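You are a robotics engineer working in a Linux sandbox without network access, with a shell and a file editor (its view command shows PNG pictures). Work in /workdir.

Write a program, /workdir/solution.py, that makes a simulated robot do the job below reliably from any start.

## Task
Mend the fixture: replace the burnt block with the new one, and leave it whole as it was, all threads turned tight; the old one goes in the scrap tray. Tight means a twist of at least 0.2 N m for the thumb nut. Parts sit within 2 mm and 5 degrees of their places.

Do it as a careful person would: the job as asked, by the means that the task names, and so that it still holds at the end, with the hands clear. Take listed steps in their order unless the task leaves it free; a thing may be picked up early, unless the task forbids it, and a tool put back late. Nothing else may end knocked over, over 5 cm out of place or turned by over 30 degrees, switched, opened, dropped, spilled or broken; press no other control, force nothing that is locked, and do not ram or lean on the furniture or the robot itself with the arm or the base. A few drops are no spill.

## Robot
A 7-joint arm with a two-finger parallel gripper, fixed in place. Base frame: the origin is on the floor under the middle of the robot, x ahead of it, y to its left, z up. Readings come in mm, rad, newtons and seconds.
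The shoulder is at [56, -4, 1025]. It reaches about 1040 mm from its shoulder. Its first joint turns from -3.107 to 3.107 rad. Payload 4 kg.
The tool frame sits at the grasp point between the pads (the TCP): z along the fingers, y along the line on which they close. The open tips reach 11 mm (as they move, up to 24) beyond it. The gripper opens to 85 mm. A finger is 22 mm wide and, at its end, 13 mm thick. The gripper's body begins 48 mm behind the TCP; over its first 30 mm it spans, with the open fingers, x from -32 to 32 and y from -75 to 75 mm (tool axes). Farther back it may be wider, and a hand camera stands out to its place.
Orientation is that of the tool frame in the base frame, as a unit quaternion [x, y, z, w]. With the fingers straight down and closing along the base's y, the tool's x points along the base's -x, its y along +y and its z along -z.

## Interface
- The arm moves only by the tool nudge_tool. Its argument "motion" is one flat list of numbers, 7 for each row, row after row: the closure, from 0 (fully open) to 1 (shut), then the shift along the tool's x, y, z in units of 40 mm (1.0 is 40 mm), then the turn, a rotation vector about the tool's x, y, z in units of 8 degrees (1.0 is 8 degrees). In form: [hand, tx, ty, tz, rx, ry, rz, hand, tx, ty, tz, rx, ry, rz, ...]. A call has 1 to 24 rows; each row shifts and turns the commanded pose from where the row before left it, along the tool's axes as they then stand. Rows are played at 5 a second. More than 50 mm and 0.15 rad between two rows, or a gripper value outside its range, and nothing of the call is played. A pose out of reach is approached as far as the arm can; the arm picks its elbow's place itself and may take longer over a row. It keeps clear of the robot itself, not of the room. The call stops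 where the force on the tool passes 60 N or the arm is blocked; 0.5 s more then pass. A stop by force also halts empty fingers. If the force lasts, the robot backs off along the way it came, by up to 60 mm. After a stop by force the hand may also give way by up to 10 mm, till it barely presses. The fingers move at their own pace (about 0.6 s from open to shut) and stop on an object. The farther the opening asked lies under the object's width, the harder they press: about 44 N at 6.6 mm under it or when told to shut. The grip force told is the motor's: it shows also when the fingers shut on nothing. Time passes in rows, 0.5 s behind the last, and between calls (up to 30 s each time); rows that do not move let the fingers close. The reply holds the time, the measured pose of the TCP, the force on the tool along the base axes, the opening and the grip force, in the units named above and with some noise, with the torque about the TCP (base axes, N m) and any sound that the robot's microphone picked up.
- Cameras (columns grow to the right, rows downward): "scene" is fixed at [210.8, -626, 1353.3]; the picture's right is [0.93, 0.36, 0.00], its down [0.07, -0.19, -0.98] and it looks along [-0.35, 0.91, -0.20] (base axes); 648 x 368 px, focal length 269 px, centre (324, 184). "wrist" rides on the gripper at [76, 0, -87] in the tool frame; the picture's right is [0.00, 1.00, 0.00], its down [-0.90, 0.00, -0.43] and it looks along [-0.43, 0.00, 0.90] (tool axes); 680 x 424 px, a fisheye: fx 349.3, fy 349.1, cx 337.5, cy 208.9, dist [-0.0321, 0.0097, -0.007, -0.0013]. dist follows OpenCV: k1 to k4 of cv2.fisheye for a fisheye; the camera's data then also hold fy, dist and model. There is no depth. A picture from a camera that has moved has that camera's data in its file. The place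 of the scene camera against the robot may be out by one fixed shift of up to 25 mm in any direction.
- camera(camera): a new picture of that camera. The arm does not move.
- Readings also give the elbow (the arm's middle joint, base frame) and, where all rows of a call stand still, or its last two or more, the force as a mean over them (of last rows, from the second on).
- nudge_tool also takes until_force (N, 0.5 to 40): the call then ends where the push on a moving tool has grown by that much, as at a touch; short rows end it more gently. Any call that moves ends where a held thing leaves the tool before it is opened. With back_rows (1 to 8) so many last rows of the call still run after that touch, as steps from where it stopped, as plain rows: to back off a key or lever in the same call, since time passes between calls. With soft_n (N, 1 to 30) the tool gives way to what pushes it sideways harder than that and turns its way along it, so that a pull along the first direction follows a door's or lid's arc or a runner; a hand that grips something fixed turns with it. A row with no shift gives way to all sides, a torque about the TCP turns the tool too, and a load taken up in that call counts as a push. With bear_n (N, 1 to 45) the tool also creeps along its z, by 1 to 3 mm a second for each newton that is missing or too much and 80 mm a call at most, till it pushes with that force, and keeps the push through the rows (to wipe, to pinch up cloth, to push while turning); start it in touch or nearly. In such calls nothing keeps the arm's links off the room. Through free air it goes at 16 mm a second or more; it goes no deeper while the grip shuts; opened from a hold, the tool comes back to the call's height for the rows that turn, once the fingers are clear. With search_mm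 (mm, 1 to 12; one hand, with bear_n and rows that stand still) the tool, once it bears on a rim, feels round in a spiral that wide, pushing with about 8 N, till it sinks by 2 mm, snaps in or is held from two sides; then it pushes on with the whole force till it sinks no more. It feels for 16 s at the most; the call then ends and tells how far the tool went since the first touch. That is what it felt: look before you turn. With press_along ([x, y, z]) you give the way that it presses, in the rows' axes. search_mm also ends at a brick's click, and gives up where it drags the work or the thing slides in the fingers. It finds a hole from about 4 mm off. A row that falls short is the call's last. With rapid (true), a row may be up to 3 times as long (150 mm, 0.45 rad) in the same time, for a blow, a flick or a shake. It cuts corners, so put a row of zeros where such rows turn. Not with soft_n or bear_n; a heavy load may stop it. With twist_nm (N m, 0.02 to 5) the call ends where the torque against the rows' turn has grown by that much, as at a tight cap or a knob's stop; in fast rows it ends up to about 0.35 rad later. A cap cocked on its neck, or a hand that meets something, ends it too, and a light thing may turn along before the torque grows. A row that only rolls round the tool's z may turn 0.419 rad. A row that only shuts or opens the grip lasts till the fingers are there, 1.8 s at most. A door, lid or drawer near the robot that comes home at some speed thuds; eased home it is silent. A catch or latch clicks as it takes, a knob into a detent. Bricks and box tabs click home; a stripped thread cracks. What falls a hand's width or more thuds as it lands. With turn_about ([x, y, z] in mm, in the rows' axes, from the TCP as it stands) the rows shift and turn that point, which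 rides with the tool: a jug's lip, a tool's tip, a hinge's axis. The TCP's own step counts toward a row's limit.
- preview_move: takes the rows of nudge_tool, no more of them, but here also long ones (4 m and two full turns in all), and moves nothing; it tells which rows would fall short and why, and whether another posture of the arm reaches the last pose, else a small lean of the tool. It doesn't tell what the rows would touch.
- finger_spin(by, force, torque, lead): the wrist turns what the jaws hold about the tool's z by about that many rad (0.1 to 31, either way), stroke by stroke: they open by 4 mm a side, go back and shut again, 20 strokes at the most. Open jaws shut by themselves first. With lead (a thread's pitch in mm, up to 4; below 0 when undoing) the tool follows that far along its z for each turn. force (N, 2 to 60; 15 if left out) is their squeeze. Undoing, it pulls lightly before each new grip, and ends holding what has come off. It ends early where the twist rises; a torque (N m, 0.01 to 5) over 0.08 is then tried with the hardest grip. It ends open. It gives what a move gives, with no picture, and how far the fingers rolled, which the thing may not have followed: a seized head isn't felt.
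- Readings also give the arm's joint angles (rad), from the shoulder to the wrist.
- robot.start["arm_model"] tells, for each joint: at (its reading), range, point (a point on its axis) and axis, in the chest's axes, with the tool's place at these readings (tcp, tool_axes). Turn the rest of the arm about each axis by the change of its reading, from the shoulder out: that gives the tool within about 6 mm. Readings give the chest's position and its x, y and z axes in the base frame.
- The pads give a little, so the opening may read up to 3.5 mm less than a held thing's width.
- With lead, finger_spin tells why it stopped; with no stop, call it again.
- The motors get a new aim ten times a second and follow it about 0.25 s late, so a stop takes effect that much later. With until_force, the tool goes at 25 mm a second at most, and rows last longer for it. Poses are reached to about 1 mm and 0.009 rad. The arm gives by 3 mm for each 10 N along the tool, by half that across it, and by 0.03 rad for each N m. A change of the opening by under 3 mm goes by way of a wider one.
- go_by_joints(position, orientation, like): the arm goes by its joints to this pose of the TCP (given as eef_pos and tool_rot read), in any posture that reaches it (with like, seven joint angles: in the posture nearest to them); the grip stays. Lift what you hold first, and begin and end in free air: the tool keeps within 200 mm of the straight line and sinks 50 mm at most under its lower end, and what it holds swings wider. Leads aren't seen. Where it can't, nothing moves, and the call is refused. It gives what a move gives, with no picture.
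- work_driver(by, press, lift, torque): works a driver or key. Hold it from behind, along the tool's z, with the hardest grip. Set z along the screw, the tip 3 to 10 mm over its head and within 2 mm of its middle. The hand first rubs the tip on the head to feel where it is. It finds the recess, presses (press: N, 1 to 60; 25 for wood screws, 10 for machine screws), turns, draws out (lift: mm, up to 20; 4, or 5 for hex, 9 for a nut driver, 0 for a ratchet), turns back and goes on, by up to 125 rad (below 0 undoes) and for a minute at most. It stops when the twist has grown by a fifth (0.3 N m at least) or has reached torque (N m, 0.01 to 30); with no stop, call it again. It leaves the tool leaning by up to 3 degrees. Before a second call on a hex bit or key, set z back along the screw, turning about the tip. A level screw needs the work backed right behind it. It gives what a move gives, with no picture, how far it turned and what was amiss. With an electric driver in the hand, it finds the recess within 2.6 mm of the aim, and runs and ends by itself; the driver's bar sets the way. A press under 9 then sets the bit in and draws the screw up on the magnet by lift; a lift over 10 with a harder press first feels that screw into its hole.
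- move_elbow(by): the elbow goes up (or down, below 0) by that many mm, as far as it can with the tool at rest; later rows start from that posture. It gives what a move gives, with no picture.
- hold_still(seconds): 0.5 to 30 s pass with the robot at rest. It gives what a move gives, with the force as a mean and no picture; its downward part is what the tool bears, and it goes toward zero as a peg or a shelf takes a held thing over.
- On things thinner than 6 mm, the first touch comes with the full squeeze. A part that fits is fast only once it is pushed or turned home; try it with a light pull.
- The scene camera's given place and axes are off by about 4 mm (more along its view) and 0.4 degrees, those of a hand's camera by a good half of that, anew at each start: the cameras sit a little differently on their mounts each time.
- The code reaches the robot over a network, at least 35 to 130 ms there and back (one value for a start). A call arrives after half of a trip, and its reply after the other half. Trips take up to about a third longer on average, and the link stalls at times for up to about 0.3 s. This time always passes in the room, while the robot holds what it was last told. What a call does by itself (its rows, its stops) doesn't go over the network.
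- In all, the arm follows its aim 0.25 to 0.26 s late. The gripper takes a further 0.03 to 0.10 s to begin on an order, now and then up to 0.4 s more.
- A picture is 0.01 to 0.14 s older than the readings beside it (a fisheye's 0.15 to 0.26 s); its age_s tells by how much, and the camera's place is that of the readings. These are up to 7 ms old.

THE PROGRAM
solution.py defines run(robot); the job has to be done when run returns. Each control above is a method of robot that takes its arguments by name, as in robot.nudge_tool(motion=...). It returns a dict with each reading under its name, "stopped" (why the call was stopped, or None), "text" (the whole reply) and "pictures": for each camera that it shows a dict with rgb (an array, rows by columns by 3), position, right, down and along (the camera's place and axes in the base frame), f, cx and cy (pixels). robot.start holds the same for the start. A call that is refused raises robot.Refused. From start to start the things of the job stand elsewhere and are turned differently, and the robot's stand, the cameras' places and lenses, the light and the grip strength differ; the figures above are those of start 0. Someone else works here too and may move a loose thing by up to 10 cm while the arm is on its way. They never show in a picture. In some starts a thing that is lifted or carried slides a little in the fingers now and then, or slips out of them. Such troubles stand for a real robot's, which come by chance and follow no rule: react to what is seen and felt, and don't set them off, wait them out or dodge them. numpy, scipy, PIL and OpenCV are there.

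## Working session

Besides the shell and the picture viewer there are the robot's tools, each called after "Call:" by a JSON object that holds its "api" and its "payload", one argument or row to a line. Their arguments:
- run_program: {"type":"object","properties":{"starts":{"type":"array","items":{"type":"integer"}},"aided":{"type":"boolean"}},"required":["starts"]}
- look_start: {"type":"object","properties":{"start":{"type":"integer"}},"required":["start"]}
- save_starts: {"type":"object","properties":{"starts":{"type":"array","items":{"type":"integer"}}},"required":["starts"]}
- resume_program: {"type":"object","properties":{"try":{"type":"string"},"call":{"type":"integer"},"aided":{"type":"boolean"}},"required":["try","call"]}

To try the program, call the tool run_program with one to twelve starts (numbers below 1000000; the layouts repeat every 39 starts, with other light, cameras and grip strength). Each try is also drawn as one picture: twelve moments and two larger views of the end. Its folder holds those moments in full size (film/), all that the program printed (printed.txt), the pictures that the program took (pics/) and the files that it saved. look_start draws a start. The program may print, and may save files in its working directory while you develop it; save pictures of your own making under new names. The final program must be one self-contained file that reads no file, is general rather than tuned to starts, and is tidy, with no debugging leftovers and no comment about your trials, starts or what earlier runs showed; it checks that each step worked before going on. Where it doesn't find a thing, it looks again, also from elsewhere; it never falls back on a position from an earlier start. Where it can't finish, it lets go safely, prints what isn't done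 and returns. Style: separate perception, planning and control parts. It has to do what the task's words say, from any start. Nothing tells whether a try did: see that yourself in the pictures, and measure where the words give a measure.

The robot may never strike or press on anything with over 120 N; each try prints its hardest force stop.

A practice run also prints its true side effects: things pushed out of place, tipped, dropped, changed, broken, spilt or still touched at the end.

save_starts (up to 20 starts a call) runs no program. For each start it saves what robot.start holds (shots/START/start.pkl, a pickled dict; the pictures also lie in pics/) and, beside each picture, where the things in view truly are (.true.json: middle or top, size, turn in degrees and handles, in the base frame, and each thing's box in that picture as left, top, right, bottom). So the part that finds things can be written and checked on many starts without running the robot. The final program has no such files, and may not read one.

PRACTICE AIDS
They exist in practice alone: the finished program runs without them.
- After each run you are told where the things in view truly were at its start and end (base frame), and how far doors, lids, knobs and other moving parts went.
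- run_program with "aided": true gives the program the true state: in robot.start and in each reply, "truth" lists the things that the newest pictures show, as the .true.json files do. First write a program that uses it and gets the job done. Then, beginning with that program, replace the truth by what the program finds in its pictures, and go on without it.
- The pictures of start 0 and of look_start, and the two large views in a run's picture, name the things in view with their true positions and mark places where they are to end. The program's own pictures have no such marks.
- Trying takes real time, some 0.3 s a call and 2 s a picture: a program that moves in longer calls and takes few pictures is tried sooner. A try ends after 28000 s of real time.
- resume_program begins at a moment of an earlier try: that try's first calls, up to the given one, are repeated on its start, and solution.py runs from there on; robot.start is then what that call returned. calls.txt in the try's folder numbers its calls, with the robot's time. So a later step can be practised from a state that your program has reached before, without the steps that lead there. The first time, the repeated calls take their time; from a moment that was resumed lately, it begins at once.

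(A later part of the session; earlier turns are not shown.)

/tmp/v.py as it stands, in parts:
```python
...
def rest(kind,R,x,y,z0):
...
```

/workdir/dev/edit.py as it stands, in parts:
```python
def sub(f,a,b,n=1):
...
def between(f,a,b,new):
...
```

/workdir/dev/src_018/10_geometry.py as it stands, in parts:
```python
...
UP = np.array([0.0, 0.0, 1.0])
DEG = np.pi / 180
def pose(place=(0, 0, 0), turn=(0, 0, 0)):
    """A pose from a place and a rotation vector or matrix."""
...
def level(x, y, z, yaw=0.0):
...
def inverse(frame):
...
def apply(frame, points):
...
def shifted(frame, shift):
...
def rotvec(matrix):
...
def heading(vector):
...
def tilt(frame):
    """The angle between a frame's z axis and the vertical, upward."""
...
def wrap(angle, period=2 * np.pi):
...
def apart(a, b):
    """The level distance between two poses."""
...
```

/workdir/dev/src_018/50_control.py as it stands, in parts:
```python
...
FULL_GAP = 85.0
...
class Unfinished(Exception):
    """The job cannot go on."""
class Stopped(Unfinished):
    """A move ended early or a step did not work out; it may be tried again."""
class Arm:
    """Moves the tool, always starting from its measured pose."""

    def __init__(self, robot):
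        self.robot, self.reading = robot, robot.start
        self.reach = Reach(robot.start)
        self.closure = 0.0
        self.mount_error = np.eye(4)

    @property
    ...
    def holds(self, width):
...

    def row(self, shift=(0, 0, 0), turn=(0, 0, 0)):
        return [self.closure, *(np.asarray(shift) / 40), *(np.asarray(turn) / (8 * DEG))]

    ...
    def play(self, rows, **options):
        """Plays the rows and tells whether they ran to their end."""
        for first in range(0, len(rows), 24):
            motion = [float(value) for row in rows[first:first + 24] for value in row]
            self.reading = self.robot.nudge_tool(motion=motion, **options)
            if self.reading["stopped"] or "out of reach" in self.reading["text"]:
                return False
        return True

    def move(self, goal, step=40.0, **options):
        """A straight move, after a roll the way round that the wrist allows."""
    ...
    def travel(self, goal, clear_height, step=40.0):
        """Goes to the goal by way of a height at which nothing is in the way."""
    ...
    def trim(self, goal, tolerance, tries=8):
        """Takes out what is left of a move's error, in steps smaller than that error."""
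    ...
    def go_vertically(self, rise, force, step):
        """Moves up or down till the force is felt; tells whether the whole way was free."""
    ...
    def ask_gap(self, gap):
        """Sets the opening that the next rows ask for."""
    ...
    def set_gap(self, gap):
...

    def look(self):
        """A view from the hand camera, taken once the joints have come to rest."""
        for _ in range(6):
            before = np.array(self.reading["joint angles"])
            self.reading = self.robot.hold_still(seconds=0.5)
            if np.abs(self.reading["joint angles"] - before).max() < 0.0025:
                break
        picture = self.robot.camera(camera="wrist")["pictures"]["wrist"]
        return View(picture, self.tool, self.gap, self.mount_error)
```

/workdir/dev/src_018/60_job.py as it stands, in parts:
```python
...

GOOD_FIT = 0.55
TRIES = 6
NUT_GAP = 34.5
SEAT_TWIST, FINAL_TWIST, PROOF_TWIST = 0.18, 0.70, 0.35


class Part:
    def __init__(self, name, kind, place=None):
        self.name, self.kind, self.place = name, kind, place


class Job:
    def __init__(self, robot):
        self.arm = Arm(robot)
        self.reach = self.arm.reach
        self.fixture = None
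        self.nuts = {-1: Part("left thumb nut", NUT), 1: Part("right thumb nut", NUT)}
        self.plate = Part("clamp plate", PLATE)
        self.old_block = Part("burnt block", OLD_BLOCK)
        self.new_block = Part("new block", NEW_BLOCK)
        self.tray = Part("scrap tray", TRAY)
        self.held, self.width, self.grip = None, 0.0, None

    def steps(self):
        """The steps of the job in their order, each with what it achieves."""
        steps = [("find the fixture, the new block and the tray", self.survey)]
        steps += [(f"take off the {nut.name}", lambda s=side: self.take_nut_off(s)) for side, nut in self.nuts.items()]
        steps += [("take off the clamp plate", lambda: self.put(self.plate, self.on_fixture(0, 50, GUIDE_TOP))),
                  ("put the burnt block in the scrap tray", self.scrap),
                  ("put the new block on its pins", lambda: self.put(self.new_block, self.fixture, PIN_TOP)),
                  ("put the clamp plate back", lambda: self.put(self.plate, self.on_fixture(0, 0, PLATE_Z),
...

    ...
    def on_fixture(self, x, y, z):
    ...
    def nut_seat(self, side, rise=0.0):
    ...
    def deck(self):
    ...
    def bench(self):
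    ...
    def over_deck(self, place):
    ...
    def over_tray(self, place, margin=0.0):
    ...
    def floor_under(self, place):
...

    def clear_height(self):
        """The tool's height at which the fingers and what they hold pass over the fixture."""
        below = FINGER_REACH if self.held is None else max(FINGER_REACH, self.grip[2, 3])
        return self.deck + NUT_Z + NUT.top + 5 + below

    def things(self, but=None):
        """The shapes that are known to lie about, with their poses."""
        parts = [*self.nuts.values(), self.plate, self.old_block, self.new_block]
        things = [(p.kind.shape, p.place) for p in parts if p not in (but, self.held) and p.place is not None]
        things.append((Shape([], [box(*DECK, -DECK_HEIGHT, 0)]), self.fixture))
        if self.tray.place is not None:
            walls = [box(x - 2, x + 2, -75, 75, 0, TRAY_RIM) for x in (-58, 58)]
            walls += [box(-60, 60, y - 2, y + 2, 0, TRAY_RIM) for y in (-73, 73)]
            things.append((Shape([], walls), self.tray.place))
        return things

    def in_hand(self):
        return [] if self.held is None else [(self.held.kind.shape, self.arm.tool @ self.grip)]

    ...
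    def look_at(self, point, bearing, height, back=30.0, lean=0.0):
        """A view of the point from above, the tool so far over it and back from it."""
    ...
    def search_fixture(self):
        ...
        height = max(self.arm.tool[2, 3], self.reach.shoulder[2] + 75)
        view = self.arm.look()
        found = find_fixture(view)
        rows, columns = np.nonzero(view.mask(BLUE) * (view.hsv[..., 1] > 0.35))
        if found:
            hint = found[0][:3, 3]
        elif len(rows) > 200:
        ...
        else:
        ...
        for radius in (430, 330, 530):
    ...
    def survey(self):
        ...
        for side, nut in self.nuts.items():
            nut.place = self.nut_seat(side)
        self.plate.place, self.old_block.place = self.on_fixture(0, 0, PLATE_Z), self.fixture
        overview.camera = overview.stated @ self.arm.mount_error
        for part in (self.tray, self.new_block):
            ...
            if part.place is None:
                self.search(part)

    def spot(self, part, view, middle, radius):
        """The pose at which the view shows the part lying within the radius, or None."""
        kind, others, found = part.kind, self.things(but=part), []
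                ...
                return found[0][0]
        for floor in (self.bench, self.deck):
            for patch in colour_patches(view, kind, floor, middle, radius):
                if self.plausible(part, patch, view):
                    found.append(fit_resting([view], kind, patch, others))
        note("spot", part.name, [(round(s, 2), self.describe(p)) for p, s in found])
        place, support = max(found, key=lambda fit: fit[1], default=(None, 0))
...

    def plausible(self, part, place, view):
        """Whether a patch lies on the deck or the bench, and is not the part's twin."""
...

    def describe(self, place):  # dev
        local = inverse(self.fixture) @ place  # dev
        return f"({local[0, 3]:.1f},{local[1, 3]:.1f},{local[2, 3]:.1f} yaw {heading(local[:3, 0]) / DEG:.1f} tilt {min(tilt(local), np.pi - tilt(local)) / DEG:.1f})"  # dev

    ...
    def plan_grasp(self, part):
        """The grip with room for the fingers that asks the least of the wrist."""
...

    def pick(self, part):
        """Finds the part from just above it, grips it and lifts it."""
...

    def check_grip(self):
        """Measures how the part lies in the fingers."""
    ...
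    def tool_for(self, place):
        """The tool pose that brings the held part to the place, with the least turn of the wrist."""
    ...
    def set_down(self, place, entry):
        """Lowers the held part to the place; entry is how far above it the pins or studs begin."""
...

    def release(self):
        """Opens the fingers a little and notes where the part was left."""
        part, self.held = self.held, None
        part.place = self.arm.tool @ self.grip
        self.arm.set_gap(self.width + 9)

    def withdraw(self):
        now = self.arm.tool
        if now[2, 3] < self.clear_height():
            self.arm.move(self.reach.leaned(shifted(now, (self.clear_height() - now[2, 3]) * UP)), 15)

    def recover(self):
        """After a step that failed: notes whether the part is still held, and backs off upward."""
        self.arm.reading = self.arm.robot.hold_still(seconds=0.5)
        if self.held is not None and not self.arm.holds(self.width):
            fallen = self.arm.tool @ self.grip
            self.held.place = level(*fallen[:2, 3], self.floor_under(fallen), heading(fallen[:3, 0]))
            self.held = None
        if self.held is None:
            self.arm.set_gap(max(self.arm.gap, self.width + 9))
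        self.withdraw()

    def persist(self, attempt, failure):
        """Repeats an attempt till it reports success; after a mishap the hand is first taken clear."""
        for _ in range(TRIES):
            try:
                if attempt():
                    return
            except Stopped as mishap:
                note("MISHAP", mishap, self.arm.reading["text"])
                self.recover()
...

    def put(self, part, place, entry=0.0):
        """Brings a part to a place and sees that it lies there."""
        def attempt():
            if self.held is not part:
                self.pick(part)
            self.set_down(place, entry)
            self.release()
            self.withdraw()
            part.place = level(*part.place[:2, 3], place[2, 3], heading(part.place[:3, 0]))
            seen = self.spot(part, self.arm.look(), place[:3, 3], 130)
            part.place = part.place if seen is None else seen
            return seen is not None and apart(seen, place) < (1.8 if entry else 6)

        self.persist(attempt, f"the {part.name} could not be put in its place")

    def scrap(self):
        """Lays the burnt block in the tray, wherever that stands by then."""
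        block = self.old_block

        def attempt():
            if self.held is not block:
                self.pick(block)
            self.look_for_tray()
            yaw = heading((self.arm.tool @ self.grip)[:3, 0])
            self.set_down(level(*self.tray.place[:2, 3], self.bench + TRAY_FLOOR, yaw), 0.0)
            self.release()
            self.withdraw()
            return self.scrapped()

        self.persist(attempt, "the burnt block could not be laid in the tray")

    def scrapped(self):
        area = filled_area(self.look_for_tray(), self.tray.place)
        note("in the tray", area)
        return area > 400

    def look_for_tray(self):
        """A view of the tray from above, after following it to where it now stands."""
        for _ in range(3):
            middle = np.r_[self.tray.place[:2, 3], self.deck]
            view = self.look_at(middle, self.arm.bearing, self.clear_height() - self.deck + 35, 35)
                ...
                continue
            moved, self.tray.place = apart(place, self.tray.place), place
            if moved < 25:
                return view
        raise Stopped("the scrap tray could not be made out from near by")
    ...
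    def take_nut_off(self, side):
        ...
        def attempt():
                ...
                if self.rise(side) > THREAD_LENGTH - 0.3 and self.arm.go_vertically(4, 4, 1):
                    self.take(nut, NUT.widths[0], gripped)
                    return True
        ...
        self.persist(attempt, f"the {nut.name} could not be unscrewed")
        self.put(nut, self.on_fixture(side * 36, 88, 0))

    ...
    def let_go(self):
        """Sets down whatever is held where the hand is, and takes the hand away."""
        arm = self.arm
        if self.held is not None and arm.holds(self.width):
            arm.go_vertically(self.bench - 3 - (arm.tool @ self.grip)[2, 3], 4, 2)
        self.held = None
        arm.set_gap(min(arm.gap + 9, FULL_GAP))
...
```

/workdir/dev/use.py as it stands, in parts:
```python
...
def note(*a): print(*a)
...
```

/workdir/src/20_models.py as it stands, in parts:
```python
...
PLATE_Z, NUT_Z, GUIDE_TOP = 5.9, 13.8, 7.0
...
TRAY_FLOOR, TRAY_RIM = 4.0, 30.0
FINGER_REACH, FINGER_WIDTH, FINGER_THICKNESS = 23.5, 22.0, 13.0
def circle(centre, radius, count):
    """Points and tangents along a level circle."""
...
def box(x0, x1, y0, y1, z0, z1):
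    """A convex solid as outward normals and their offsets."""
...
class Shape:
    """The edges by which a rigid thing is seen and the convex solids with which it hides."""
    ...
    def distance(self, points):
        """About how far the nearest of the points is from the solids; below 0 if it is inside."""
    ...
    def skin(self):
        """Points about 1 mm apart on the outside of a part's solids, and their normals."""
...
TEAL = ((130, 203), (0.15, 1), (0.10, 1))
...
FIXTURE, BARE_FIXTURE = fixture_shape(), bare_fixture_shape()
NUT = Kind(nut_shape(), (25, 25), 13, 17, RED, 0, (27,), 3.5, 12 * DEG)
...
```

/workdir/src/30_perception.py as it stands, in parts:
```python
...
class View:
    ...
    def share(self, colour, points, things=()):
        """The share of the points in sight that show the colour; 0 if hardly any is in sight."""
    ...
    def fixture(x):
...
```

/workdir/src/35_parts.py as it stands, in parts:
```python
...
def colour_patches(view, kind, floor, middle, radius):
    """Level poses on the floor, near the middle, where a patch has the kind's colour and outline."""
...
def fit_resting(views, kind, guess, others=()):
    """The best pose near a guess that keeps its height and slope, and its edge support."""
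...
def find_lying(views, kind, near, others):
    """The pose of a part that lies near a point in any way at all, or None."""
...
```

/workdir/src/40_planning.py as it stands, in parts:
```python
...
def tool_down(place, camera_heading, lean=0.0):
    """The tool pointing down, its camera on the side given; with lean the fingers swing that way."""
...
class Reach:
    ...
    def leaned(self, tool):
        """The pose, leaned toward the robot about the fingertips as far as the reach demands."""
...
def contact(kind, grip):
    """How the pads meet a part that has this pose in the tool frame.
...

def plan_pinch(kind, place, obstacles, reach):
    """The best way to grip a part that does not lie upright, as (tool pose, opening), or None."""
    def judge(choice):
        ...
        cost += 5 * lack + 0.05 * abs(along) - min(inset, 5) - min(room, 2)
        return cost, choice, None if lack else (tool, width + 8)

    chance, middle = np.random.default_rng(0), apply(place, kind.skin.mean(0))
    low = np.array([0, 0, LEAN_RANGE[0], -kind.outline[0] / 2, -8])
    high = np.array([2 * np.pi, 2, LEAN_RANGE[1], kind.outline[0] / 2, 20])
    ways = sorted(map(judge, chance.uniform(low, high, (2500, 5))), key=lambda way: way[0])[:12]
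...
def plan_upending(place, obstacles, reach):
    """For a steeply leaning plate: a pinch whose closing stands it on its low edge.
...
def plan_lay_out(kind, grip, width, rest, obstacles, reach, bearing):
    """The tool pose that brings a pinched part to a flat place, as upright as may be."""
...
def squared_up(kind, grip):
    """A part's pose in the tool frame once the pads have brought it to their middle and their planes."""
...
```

```bash
cd /workdir; cat > /tmp/e.py <<'E'
exec(open('/workdir/dev/edit.py').read())
C='50_control.py'; J='60_job.py'
sub(C,'''        self.closure = 0.0
''','''        self.closure = 0.0
        self.load = None
''')
sub(C,'''    """Moves the tool, always starting from its measured pose."""''','''    """Moves the tool, always starting from its measured pose; load is the width of what it carries."""''')
sub(C,'''    def row(self, shift''','''    def check_load(self):
        if self.load is not None and not self.holds(self.load):
            raise Stopped("the part left the fingers")

    def row(self, shift''')
sub(C,'''motion=motion, **options)
''','''motion=motion, **options)
            self.check_load()
''')
sub(C,'''    def look(self):
        """A view from the hand camera, taken once the joints have come to rest."""
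        for _ in range(6):
            before = np.array(self.reading["joint angles"])
            self.reading = self.robot.hold_still(seconds=0.5)
''','''    def pause(self):
        self.reading = self.robot.hold_still(seconds=0.5)

    def look(self):
        """A view from the hand camera, taken once the joints have come to rest."""
        for _ in range(6):
            before = np.array(self.reading["joint angles"])
            self.pause()
            self.check_load()
''')
between(J,'GOOD_FIT = 0.55','class Job:','''GOOD_FIT = 0.55
TRIES = 8
UPRIGHT = 5 * DEG
NUT_GAP = 34.5
SEAT_TWIST, FINAL_TWIST, PROOF_TWIST = 0.18, 0.70, 0.35


class Part:
    """place: where it is taken to be; rest: a flat place kept for it; astray: it may lie in any way."""

    def __init__(self, name, kind):
        self.name, self.kind = name, kind
        self.place, self.rest, self.astray = None, None, False


''')
sub(J,'self.held, self.width, self.grip = None, 0.0, None','self.held, self.grip = None, None')
sub(J,'self.put(self.plate, self.on_fixture(0, 50, GUIDE_TOP))','self.put(self.plate, self.plate.rest)')
sub(J,'self.put(nut, self.on_fixture(side * 36, 88, 0))','self.put(nut, nut.rest)')
between(J,'    def clear_height(self):','    def in_hand','''    def clear_height(self):
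        """The tool's height at which the fingers and what they hold pass over the fixture."""
        below = FINGER_REACH if self.held is None else max(FINGER_REACH, self.grip[2, 3])
        over = 25 * any(part.astray for part in self.parts())
        return self.deck + NUT_Z + NUT.top + 5 + below + over

    def parts(self):
        return [*self.nuts.values(), self.plate, self.old_block, self.new_block, self.tray]

    def things(self, but=None):
        """The shapes that are known to lie about, with their poses."""
        others = [part for part in self.parts() if part not in (but, self.held) and part.place is not None]
        return [(BARE_FIXTURE, self.fixture)] + [(part.kind.shape, part.place) for part in others]

    def obstacles(self, but):
        return self.things(but) + [(Shape([], [box(-2e3, 2e3, -2e3, 2e3, 0, self.bench)]), np.eye(4))]

''')
sub(J,'''            nut.place = self.nut_seat(side)
        self.plate.place, self.old_block.place = self.on_fixture(0, 0, PLATE_Z), self.fixture
''','''            nut.place, nut.rest = self.nut_seat(side), self.on_fixture(side * 36, 90, 0)
        self.plate.place, self.plate.rest = self.on_fixture(0, 0, PLATE_Z), self.on_fixture(0, 50, GUIDE_TOP)
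        self.old_block.place = self.fixture
''')
sub(J,'''                self.search(part)

    def spot(''','''                self.search(part)
        self.new_block.rest = self.new_block.place

    def spot(''')
between(J,'''        for floor in (self.bench, self.deck):
            for patch in colour_patches''','''        note("spot", part.name, [''','''        found += [fit_resting([view], kind, patch, others) for patch in self.patches(part, view, middle, radius)
                  if self.on_free_floor(part, patch, view)]
''')
between(J,'    def plausible(self','    def describe(','''    def patches(self, part, view, middle, radius):
        """Where the view shows the part's colour, at the height of the bench or of the deck."""
        return [patch for floor in (self.bench, self.deck)
                for patch in colour_patches(view, part.kind, floor, middle, radius)
                if not self.is_twin(part, patch)]

    def is_twin(self, part, place):
        return any(nut is not part and nut.kind is part.kind and apart(nut.place, place) < 18
                   for nut in self.nuts.values())

    def on_free_floor(self, part, place, view):
        """Whether a place is on the deck or on the bench's mat."""
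        if abs(self.floor_under(place) - place[2, 3]) > 1 or self.over_tray(place, 8):
            return False
        around = apply(place, circle((0, 0, 0), max(part.kind.outline) / 2 + 12, 24)[0])
        return self.over_deck(place) or view.share(TEAL, around) > 0.3

    def wide_views(self, part):
        """Views from over the part's last place, then from all round the fixture, each with its middle."""
        middle = apply(self.fixture, (0, 50, 0))
        looks = [(middle, bearing * DEG, 160, 20, 35 * DEG) for bearing in (-90, 0, 90)]
        looks += [(middle, bearing * DEG, 200, 0, 0) for bearing in (0, -100)]
        if part.place is not None:
            looks = [(np.r_[part.place[:2, 3], self.deck], 0, 130, 40, 10 * DEG)] + looks
        return ((self.look_at(*look), look[0]) for look in looks)

    def search(self, part):
        """Finds a part that stands upright somewhere on the bench."""
        for view, middle in self.wide_views(part):
            place = self.spot(part, view, middle, 520)
            if place is not None:
                part.place = place
                return
        raise Unfinished(f"the {part.name} was not found")

    def examine(self, part, hint):
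        """The pose of a part that lies near the hint in any way, as seen from four sides, or None."""
        self.arm.ask_gap(FULL_GAP)
        middle, others = np.r_[hint[:2, 3], self.deck], self.things(but=part)
        bearings = np.array([-135, -45, 45, 135]) * DEG * (1 if self.arm.bearing < 0 else -1)
        views = [self.look_at(middle, bearing, self.clear_height() - self.deck, -10) for bearing in bearings]
        near = [patch for view in views[:2] for patch in self.patches(part, view, middle, 75)]
        tried = []
        for patch in [hint] + sorted(near, key=lambda patch: apart(patch, hint)):
            point = np.r_[patch[:2, 3], self.floor_under(patch) + 12]
            if all(np.linalg.norm(point - other) > 14 for other in tried) and len(tried) < 5:
                tried.append(point)
                place = find_lying(views, part.kind, point, others)
                note("examined", part.name, self.describe(patch), place is not None and self.describe(place))
                if place is not None and not self.is_twin(part, place):
                    return place
        return None

    def locate(self, part):
        """Finds a part that has gone astray: near its last place, else wherever its colour shows."""
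        def hints():
            yield part.place
            for view, middle in self.wide_views(part):
                patches = [patch for patch in self.patches(part, view, middle, 400)
                           if abs(self.floor_under(patch) - patch[2, 3]) < 5 and apart(patch, self.fixture) < 450]
                yield from sorted(patches, key=lambda patch: apart(patch, part.place))[:2]

        part.astray, tried = True, []
        for hint in hints():
            if all(apart(hint, other) > 30 for other in tried):
                tried.append(hint)
                place = self.examine(part, hint)
                if place is not None:
                    part.place = place
                    return
        raise Unfinished(f"the {part.name} was not found")

''')
sub(J,'''yaw {heading(local[:3, 0]) / DEG:.1f} tilt {min(tilt(local), np.pi - tilt(local)) / DEG:.1f})"  # dev''','''yaw {heading(local[:3, 0]) / DEG:.1f} tilt {tilt(local) / DEG:.1f} ends {np.arcsin(local[2, 0]) / DEG:.0f})"  # dev''')
between(J,'    def pick(self, part):','    def check_grip','''    def find(self, part):
        """Brings the hand over the part and measures how it lies."""
        for _ in range(0 if part.astray else 4):
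            tool, width = self.plan_grasp(part)
            self.arm.ask_gap(width + 11)
            over = max(part.place[2, 3] + part.kind.top + 10 + FINGER_REACH, self.clear_height())
            self.arm.travel(self.reach.leaned(shifted(tool, (over - tool[2, 3]) * UP)), self.clear_height())
            expected, place = part.place, self.spot(part, self.arm.look(), part.place[:3, 3], 130)
            if place is None:
                break
            part.place = place
            if apart(place, expected) < 4:
                return
        self.locate(part)

    def pick(self, part):
        """Grips a part that has just been measured and lifts it."""
        arm = self.arm
        if tilt(part.place) > UPRIGHT:
            self.pinch(part)
            self.lay_out(part)
            raise Stopped(f"the {part.name} had to be laid out first")
        tool, width = self.plan_grasp(part)
        arm.ask_gap(width + 11)
        above = shifted(tool, (part.place[2, 3] + part.kind.top + 6 + FINGER_REACH - tool[2, 3]) * UP)
        arm.travel(above, arm.tool[2, 3])
        arm.trim(above, 0.7)
        part.astray = True
        if not arm.move(tool, 4, until_force=6):
            raise Stopped(f"the fingers met something beside the {part.name}")
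        arm.trim(tool, 0.5, 4)
        arm.set_gap(width - 11)
        note("pick", part.name, self.describe(arm.tool), arm.gap, arm.reading["grip_force"])
        if not arm.holds(width):
            raise Stopped(f"the {part.name} is not between the fingers")
        self.take(part, squared_up(part.kind, inverse(arm.tool) @ part.place))
        if not arm.go_vertically(part.kind.top + 14 if part is self.plate else 12, 20, 4):
            raise Stopped(f"the {part.name} did not come up")

    def take(self, part, grip):
        self.held, self.grip, self.arm.load = part, grip, self.arm.gap
        part.astray = False

    def pinch(self, part):
        """Grips a part that leans or has toppled."""
        arm, obstacles = self.arm, self.obstacles(part)
        way = plan_pinch(part.kind, part.place, obstacles, self.reach)
        if way is None and part is self.plate and tilt(part.place) > 30 * DEG:
            way = plan_upending(part.place, obstacles, self.reach)
        if way is None:
            raise Unfinished(f"the {part.name} lies where the fingers cannot grip it")
        tool, opening, gripped = way
        note("pinch", self.describe(tool), opening)
        arm.ask_gap(opening)
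        near = tool @ pose((0, 0, -25))
        arm.travel(tool @ pose((0, 0, -(self.clear_height() - tool[2, 3]) / abs(tool[2, 2]))), self.clear_height())
        if arm.move(near, 5, until_force=6):
            arm.trim(near, 0.5)
            arm.move(tool, 2, until_force=6)
        if np.linalg.norm(arm.tool[:3, 3] - tool[:3, 3]) > 3:
            raise Stopped(f"the fingers met something beside the {part.name}")
        arm.trim(tool, 0.4, 4)
        arm.shut_gently()
        grip = inverse(arm.tool) @ gripped
        note("pinched", self.describe(arm.tool), arm.gap, arm.reading["grip_force"], arm.reading["wrist_force"], contact(part.kind, grip))
        if not arm.holds(contact(part.kind, grip)[1]):
            raise Stopped(f"the {part.name} is not between the fingers")
        self.take(part, grip)

    def lay_out(self, part):
        """Sets a pinched part on its flat place so that it drops upright, or at least nearer to that."""
        arm = self.arm
        part.astray = True
        goal = plan_lay_out(part.kind, self.grip, arm.load, part.rest, self.obstacles(part), self.reach, arm.bearing)
        note("lay out", self.describe(goal), self.describe(goal @ self.grip))
        try:
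            arm.go_vertically(10, 20, 3)
            self.withdraw()
            arm.travel(shifted(goal, 15 * UP), self.clear_height(), 20)
            arm.go_vertically(-25, 4, 2)
            note("laid", self.describe(arm.tool @ self.grip), arm.reading["wrist_force"])
        finally:
            self.release()
        arm.move(arm.tool @ pose((0, 0, -40)), 4, until_force=10)

''')
sub(J,'''        view = self.arm.look()
        if not self.arm.holds(self.width):
            raise Stopped(f"the {self.held.name} left the fingers")
''','''        view = self.arm.look()
''')
between(J,'    def release(self):','    def persist','''    def release(self):
        """Opens the fingers a little and notes where the part was left."""
        part, self.held, self.arm.load = self.held, None, None
        part.place = self.arm.tool @ self.grip
        self.arm.set_gap(self.arm.gap + 9)

    def withdraw(self):
        """Takes the hand up to the clear height and sets it upright there."""
        arm, now = self.arm, self.arm.tool
        if now[2, 3] < self.clear_height():
            arm.move(self.reach.leaned(shifted(now, (self.clear_height() - now[2, 3]) * UP)), 15)
        upright = self.reach.leaned(tool_down(arm.tool[:3, 3], heading(now[:3, 0])))
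        if np.linalg.norm(rotvec(inverse(now) @ upright)) > 15 * DEG:
            arm.move(upright)

    def recover(self):
        """After a step that failed: lets go of what is not held properly, and backs off upward."""
        arm = self.arm
        arm.pause()
        if self.held is not None and not arm.holds(arm.load):
            self.held.astray = True
            self.release()
        elif self.held is None and arm.reading["grip_force"] > 2:
            arm.set_gap(arm.gap + 9)
        try:
            self.withdraw()
        except Stopped:
            self.recover()

''')
between(J,'    def put(self, part','    def scrapped','''    def put(self, part, place, entry=0.0):
        """Brings a part to a place and sees that it lies there."""
        def is_there():
            askew = wrap(heading(part.place[:3, 0]) - heading(place[:3, 0]), np.pi) * bool(part.kind.symmetry)
            near = apart(part.place, place) < (1.8 if entry else 6) and abs(part.place[2, 3] - place[2, 3]) < 1.5
            return near and tilt(part.place) < 3 * DEG and abs(askew) < (4 if entry else 8) * DEG

        def attempt():
            if self.held is not part:
                self.find(part)
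                if is_there():
                    return True
                self.pick(part)
            self.set_down(place, entry)
            self.release()
            self.withdraw()
            part.place = level(*part.place[:2, 3], place[2, 3], heading(part.place[:3, 0]))
            seen = self.spot(part, self.arm.look(), place[:3, 3], 130)
            part.place = part.place if seen is None else seen
            part.astray = seen is None or not is_there()
            return not part.astray

        self.persist(attempt, f"the {part.name} could not be put in its place")
        part.astray = False

    def scrap(self):
        """Lays the burnt block in the tray, wherever that stands by then."""
        block = self.old_block

        def attempt():
            if block.astray and self.scrapped():
                return True
            if self.held is not block:
                self.find(block)
                self.pick(block)
            self.look_for_tray()
            yaw = heading((self.arm.tool @ self.grip)[:3, 0])
            self.set_down(level(*block.rest[:3, 3], yaw), 0.0)
            self.release()
            self.withdraw()
            block.astray = not self.scrapped()
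            return not block.astray

        self.persist(attempt, "the burnt block could not be laid in the tray")
        block.astray = False

''')
sub(J,'''            moved, self.tray.place = apart(place, self.tray.place), place
''','''            moved, self.tray.place = apart(place, self.tray.place), place
            self.old_block.rest = shifted(place, TRAY_FLOOR * UP)
''')
sub(J,'self.take(nut, NUT.widths[0], gripped)','self.take(nut, squared_up(NUT, gripped))')
sub(J,'''        if self.held is not None and arm.holds(self.width):
            arm.go_vertically(self.bench - 3 - (arm.tool @ self.grip)[2, 3], 4, 2)
''','''        width, arm.load = arm.load, None
        if self.held is not None and arm.holds(width):
            arm.go_vertically(self.bench - 3 - (arm.tool @ self.grip)[2, 3], 4, 2)
''')
sub(C,'''    def pause(self):''','''    def shut_gently(self):
        """Shuts the fingers step by step till they hold something."""
        while self.closure < 1 and self.reading["grip_force"] < 25:
            self.set_gap(FULL_GAP * (1 - self.closure) - 6)

    def pause(self):''')
P='40_planning.py'
sub(P,'as (tool pose, opening), or None."""','as (tool pose, opening, its pose), or None."""')
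sub(P,'(tool, width + 8)','(tool, width + 8, place)')
sub(P,'''def plan_pinch(kind, place, obstacles, reach):''','''def plan_pinch(kind, place, obstacles, reach):''')
sub(P,'''    chance, middle = np.random.default_rng(0), apply(place, kind.skin.mean(0))
''','''    chance, middle = np.random.default_rng(0), apply(place, kind.skin.mean(0))
    obstacles = [(shape, at) for shape, at in obstacles if shape.distance(apply(inverse(at), [middle])) < 150]
''')
E
python3 /tmp/e.py; grep -n "self.width" src/*.py
cat > dev/p_drop.py <<'E'

def _drop(job, part, where, rng):
    """practice fault injection: carry the part to a spot and let it fall"""
    arm = job.arm
    def attempt():
        if job.held is not part:
            job.find(part); job.pick(part)
        return True
    job.persist(attempt, "probe pick")
    try:
        job.withdraw()
        t = job.tool_for(where); t[2, 3] = job.clear_height()
        arm.travel(job.reach.leaned(t), job.clear_height(), 25)
        note("DROP", part.name, job.describe(arm.tool @ job.grip))
        c = arm.closure; arm.set_gap(arm.gap + 7)
    except Stopped:
        pass
    job.recover()

def _run(robot):
    job = Job(robot); arm = job.arm
    rng = np.random.default_rng(int(abs(robot.start["eef_pos"][0] * 10 + robot.start["eef_pos"][1] * 1000)))
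    try:
        job.survey()
        _probe(job, rng)
    except Unfinished as e:
        note("GAVE UP", e); print("gave up", e)
    job.let_go()
E
cat > dev/p_drop_block.py <<'E'

def _probe(job, rng):
    b = job.new_block; home = b.place
    side = np.sign(apply(inverse(job.fixture), home[:3, 3])[0])
    for k in range(4):
        x, y = [(side * rng.uniform(70, 86), rng.uniform(20, 110)), (side * rng.uniform(25, 60), rng.uniform(20, 70))][k % 2]
        _drop(job, b, job.fixture @ level(x, y, 0, rng.uniform(0, np.pi)), rng)
        job.put(b, home); note("RECOVERED", k, job.arm.reading["t"])
E
cat > dev/p_drop_plate.py <<'E'

def _probe(job, rng):
    for s in (-1, 1): job.take_nut_off(s)
    p = job.plate
    for k in range(5):
        _drop(job, p, job.on_fixture(0, rng.uniform(2, 32), 0), rng)
        job.put(p, p.rest); note("RECOVERED", k, job.arm.reading["t"])
E
python3 build.py dev/p_drop.py dev/p_drop_block.py
```

```text
src/20_models.py:159:        self.colour, self.symmetry, self.widths, self.tips = colour, symmetry, widths, tips
1580 lines
```

Call:
{"api": "run_program", "payload": {
  "starts": [40,47,55,57,66,71],
  "aided": true
}}

```text
start 40: the program ran to its end; ended at 621 s after 299 calls; force stops 0; side effects: none; picture: runs/019_start40/film.png
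truly, at the start (base frame, mm): new block middle [384.0, 529.0, 763.0], turned -113.0 degrees; clamp plate middle [207.0, 532.0, 795.0], turned -45.0 degrees; thumb nut middle [175.0, 565.0, 807.0], turned -45.0 degrees; thumb nut middle [240.0, 500.0, 807.0], turned -45.0 degrees; burnt block middle [207.0, 532.0, 798.0], turned -45.0 degrees; scrap tray top [442.0, 359.0, 754.0], turned -71.0 degrees; scrap tray middle [442.0, 359.0, 765.0], turned -71.0 degrees
truly, at the end (base frame, mm): new block middle [408.0, 540.0, 763.0], turned 21.0 degrees; clamp plate middle [207.0, 532.0, 795.0], turned -45.0 degrees; thumb nut middle [175.0, 565.0, 807.0], turned -45.0 degrees; thumb nut middle [240.0, 500.0, 807.0], turned -45.0 degrees; burnt block middle [207.0, 532.0, 798.0], turned -45.0 degrees; scrap tray top [442.0, 359.0, 754.0], turned -71.0 degrees; scrap tray middle [442.0, 359.0, 765.0], turned -71.0 degrees
gave up the new block could not be put in its place

start 47: the program ran to its end; ended at 346 s after 184 calls; force stops 0; side effects: none; picture: runs/019_start47/film.png
truly, at the start (base frame, mm): new block middle [478.0, 590.0, 763.0], turned -61.0 degrees; clamp plate middle [278.0, 603.0, 795.0], turned -45.0 degrees; thumb nut middle [245.0, 636.0, 807.0], turned -45.0 degrees; thumb nut middle [310.0, 571.0, 807.0], turned -45.0 degrees; burnt block middle [278.0, 603.0, 798.0], turned -45.0 degrees; scrap tray top [568.0, 430.0, 754.0], turned -27.0 degrees
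truly, at the end (base frame, mm): new block middle [360.0, 642.0, 795.0], turned -17.0 degrees; clamp plate middle [278.0, 603.0, 795.0], turned -45.0 degrees; thumb nut middle [245.0, 636.0, 807.0], turned -45.0 degrees; thumb nut middle [310.0, 571.0, 807.0], turned -45.0 degrees; burnt block middle [278.0, 603.0, 798.0], turned -45.0 degrees; scrap tray top [568.0, 430.0, 754.0], turned -27.0 degrees; scrap tray middle [568.0, 430.0, 765.0], turned -27.0 degrees
gave up the new block was not found

start 55: the program ran to its end; ended at 602 s after 358 calls; force stops 0; side effects: none; picture: runs/019_start55/film.png
truly, at the start (base frame, mm): new block middle [373.0, 497.0, 763.0], turned 13.0 degrees; clamp plate middle [207.0, 532.0, 795.0], turned -45.0 degrees; thumb nut middle [175.0, 565.0, 807.0], turned -45.0 degrees; thumb nut middle [240.0, 500.0, 807.0], turned -45.0 degrees; burnt block middle [207.0, 532.0, 798.0], turned -45.0 degrees; scrap tray top [481.0, 400.0, 754.0], turned -42.0 degrees; scrap tray middle [481.0, 400.0, 765.0], turned -42.0 degrees
truly, at the end (base frame, mm): new block middle [372.0, 497.0, 763.0], turned 13.0 degrees; clamp plate middle [207.0, 532.0, 795.0], turned -45.0 degrees; thumb nut middle [175.0, 565.0, 807.0], turned -45.0 degrees; thumb nut middle [240.0, 500.0, 807.0], turned -45.0 degrees; burnt block middle [207.0, 532.0, 798.0], turned -45.0 degrees; scrap tray middle [481.0, 400.0, 765.0], turned -42.0 degrees

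start 57: the program ran to its end; ended at 674 s after 438 calls; force stops 0; side effects: none; picture: runs/019_start57/film.png
truly, at the start (base frame, mm): new block middle [302.0, 305.0, 763.0], turned 156.0 degrees; clamp plate middle [207.0, 462.0, 795.0], turned -45.0 degrees; thumb nut middle [175.0, 494.0, 807.0], turned -45.0 degrees; thumb nut middle [240.0, 429.0, 807.0], turned -45.0 degrees; burnt block middle [207.0, 462.0, 798.0], turned -45.0 degrees; scrap tray top [411.0, 375.0, 754.0], turned -102.0 degrees; scrap tray middle [411.0, 375.0, 765.0], turned -102.0 degrees
truly, at the end (base frame, mm): new block middle [303.0, 307.0, 763.0], turned 157.0 degrees; clamp plate middle [207.0, 462.0, 795.0], turned -45.0 degrees; thumb nut middle [175.0, 494.0, 807.0], turned -45.0 degrees; thumb nut middle [240.0, 429.0, 807.0], turned -45.0 degrees; burnt block middle [207.0, 462.0, 798.0], turned -45.0 degrees; scrap tray top [419.0, 372.0, 754.0], turned -101.0 degrees; scrap tray middle [419.0, 372.0, 765.0], turned -101.0 degrees

start 66: the program ran to its end; ended at 611 s after 295 calls; force stops 0; side effects: fx block on the floor; picture: runs/019_start66/film.png
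truly, at the start (base frame, mm): new block middle [296.0, 445.0, 763.0], turned 22.0 degrees; clamp plate middle [207.0, 532.0, 795.0], turned -45.0 degrees; thumb nut middle [175.0, 565.0, 807.0], turned -45.0 degrees; thumb nut middle [240.0, 500.0, 807.0], turned -45.0 degrees; burnt block middle [207.0, 532.0, 798.0], turned -45.0 degrees; scrap tray top [464.0, 427.0, 754.0], turned -45.0 degrees
truly, at the end (base frame, mm): clamp plate middle [207.0, 532.0, 795.0], turned -45.0 degrees; thumb nut middle [175.0, 565.0, 807.0], turned -45.0 degrees; thumb nut middle [240.0, 500.0, 807.0], turned -45.0 degrees; burnt block middle [207.0, 532.0, 798.0], turned -45.0 degrees; scrap tray top [464.0, 427.0, 754.0], turned -45.0 degrees; scrap tray middle [464.0, 427.0, 765.0], turned -45.0 degrees
gave up the new block was not found

start 71: the program ran to its end; ended at 317 s after 156 calls; force stops 0; side effects: none; picture: runs/019_start71/film.png
truly, at the start (base frame, mm): new block middle [105.0, 768.0, 763.0], turned -94.0 degrees; clamp plate middle [136.0, 603.0, 795.0], turned -45.0 degrees; thumb nut middle [104.0, 636.0, 807.0], turned -45.0 degrees; thumb nut middle [169.0, 571.0, 807.0], turned -45.0 degrees; burnt block middle [136.0, 603.0, 798.0], turned -45.0 degrees; scrap tray top [342.0, 490.0, 754.0], turned -42.0 degrees; scrap tray middle [342.0, 490.0, 765.0], turned -42.0 degrees
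truly, at the end (base frame, mm): new block middle [97.0, 715.0, 760.0], turned 174.0 degrees; clamp plate middle [136.0, 603.0, 795.0], turned -45.0 degrees; thumb nut middle [104.0, 636.0, 807.0], turned -45.0 degrees; thumb nut middle [169.0, 571.0, 807.0], turned -45.0 degrees; burnt block middle [136.0, 603.0, 798.0], turned -45.0 degrees; scrap tray top [342.0, 490.0, 754.0], turned -42.0 degrees; scrap tray middle [342.0, 490.0, 765.0], turned -42.0 degrees
gave up the new block was not found
```

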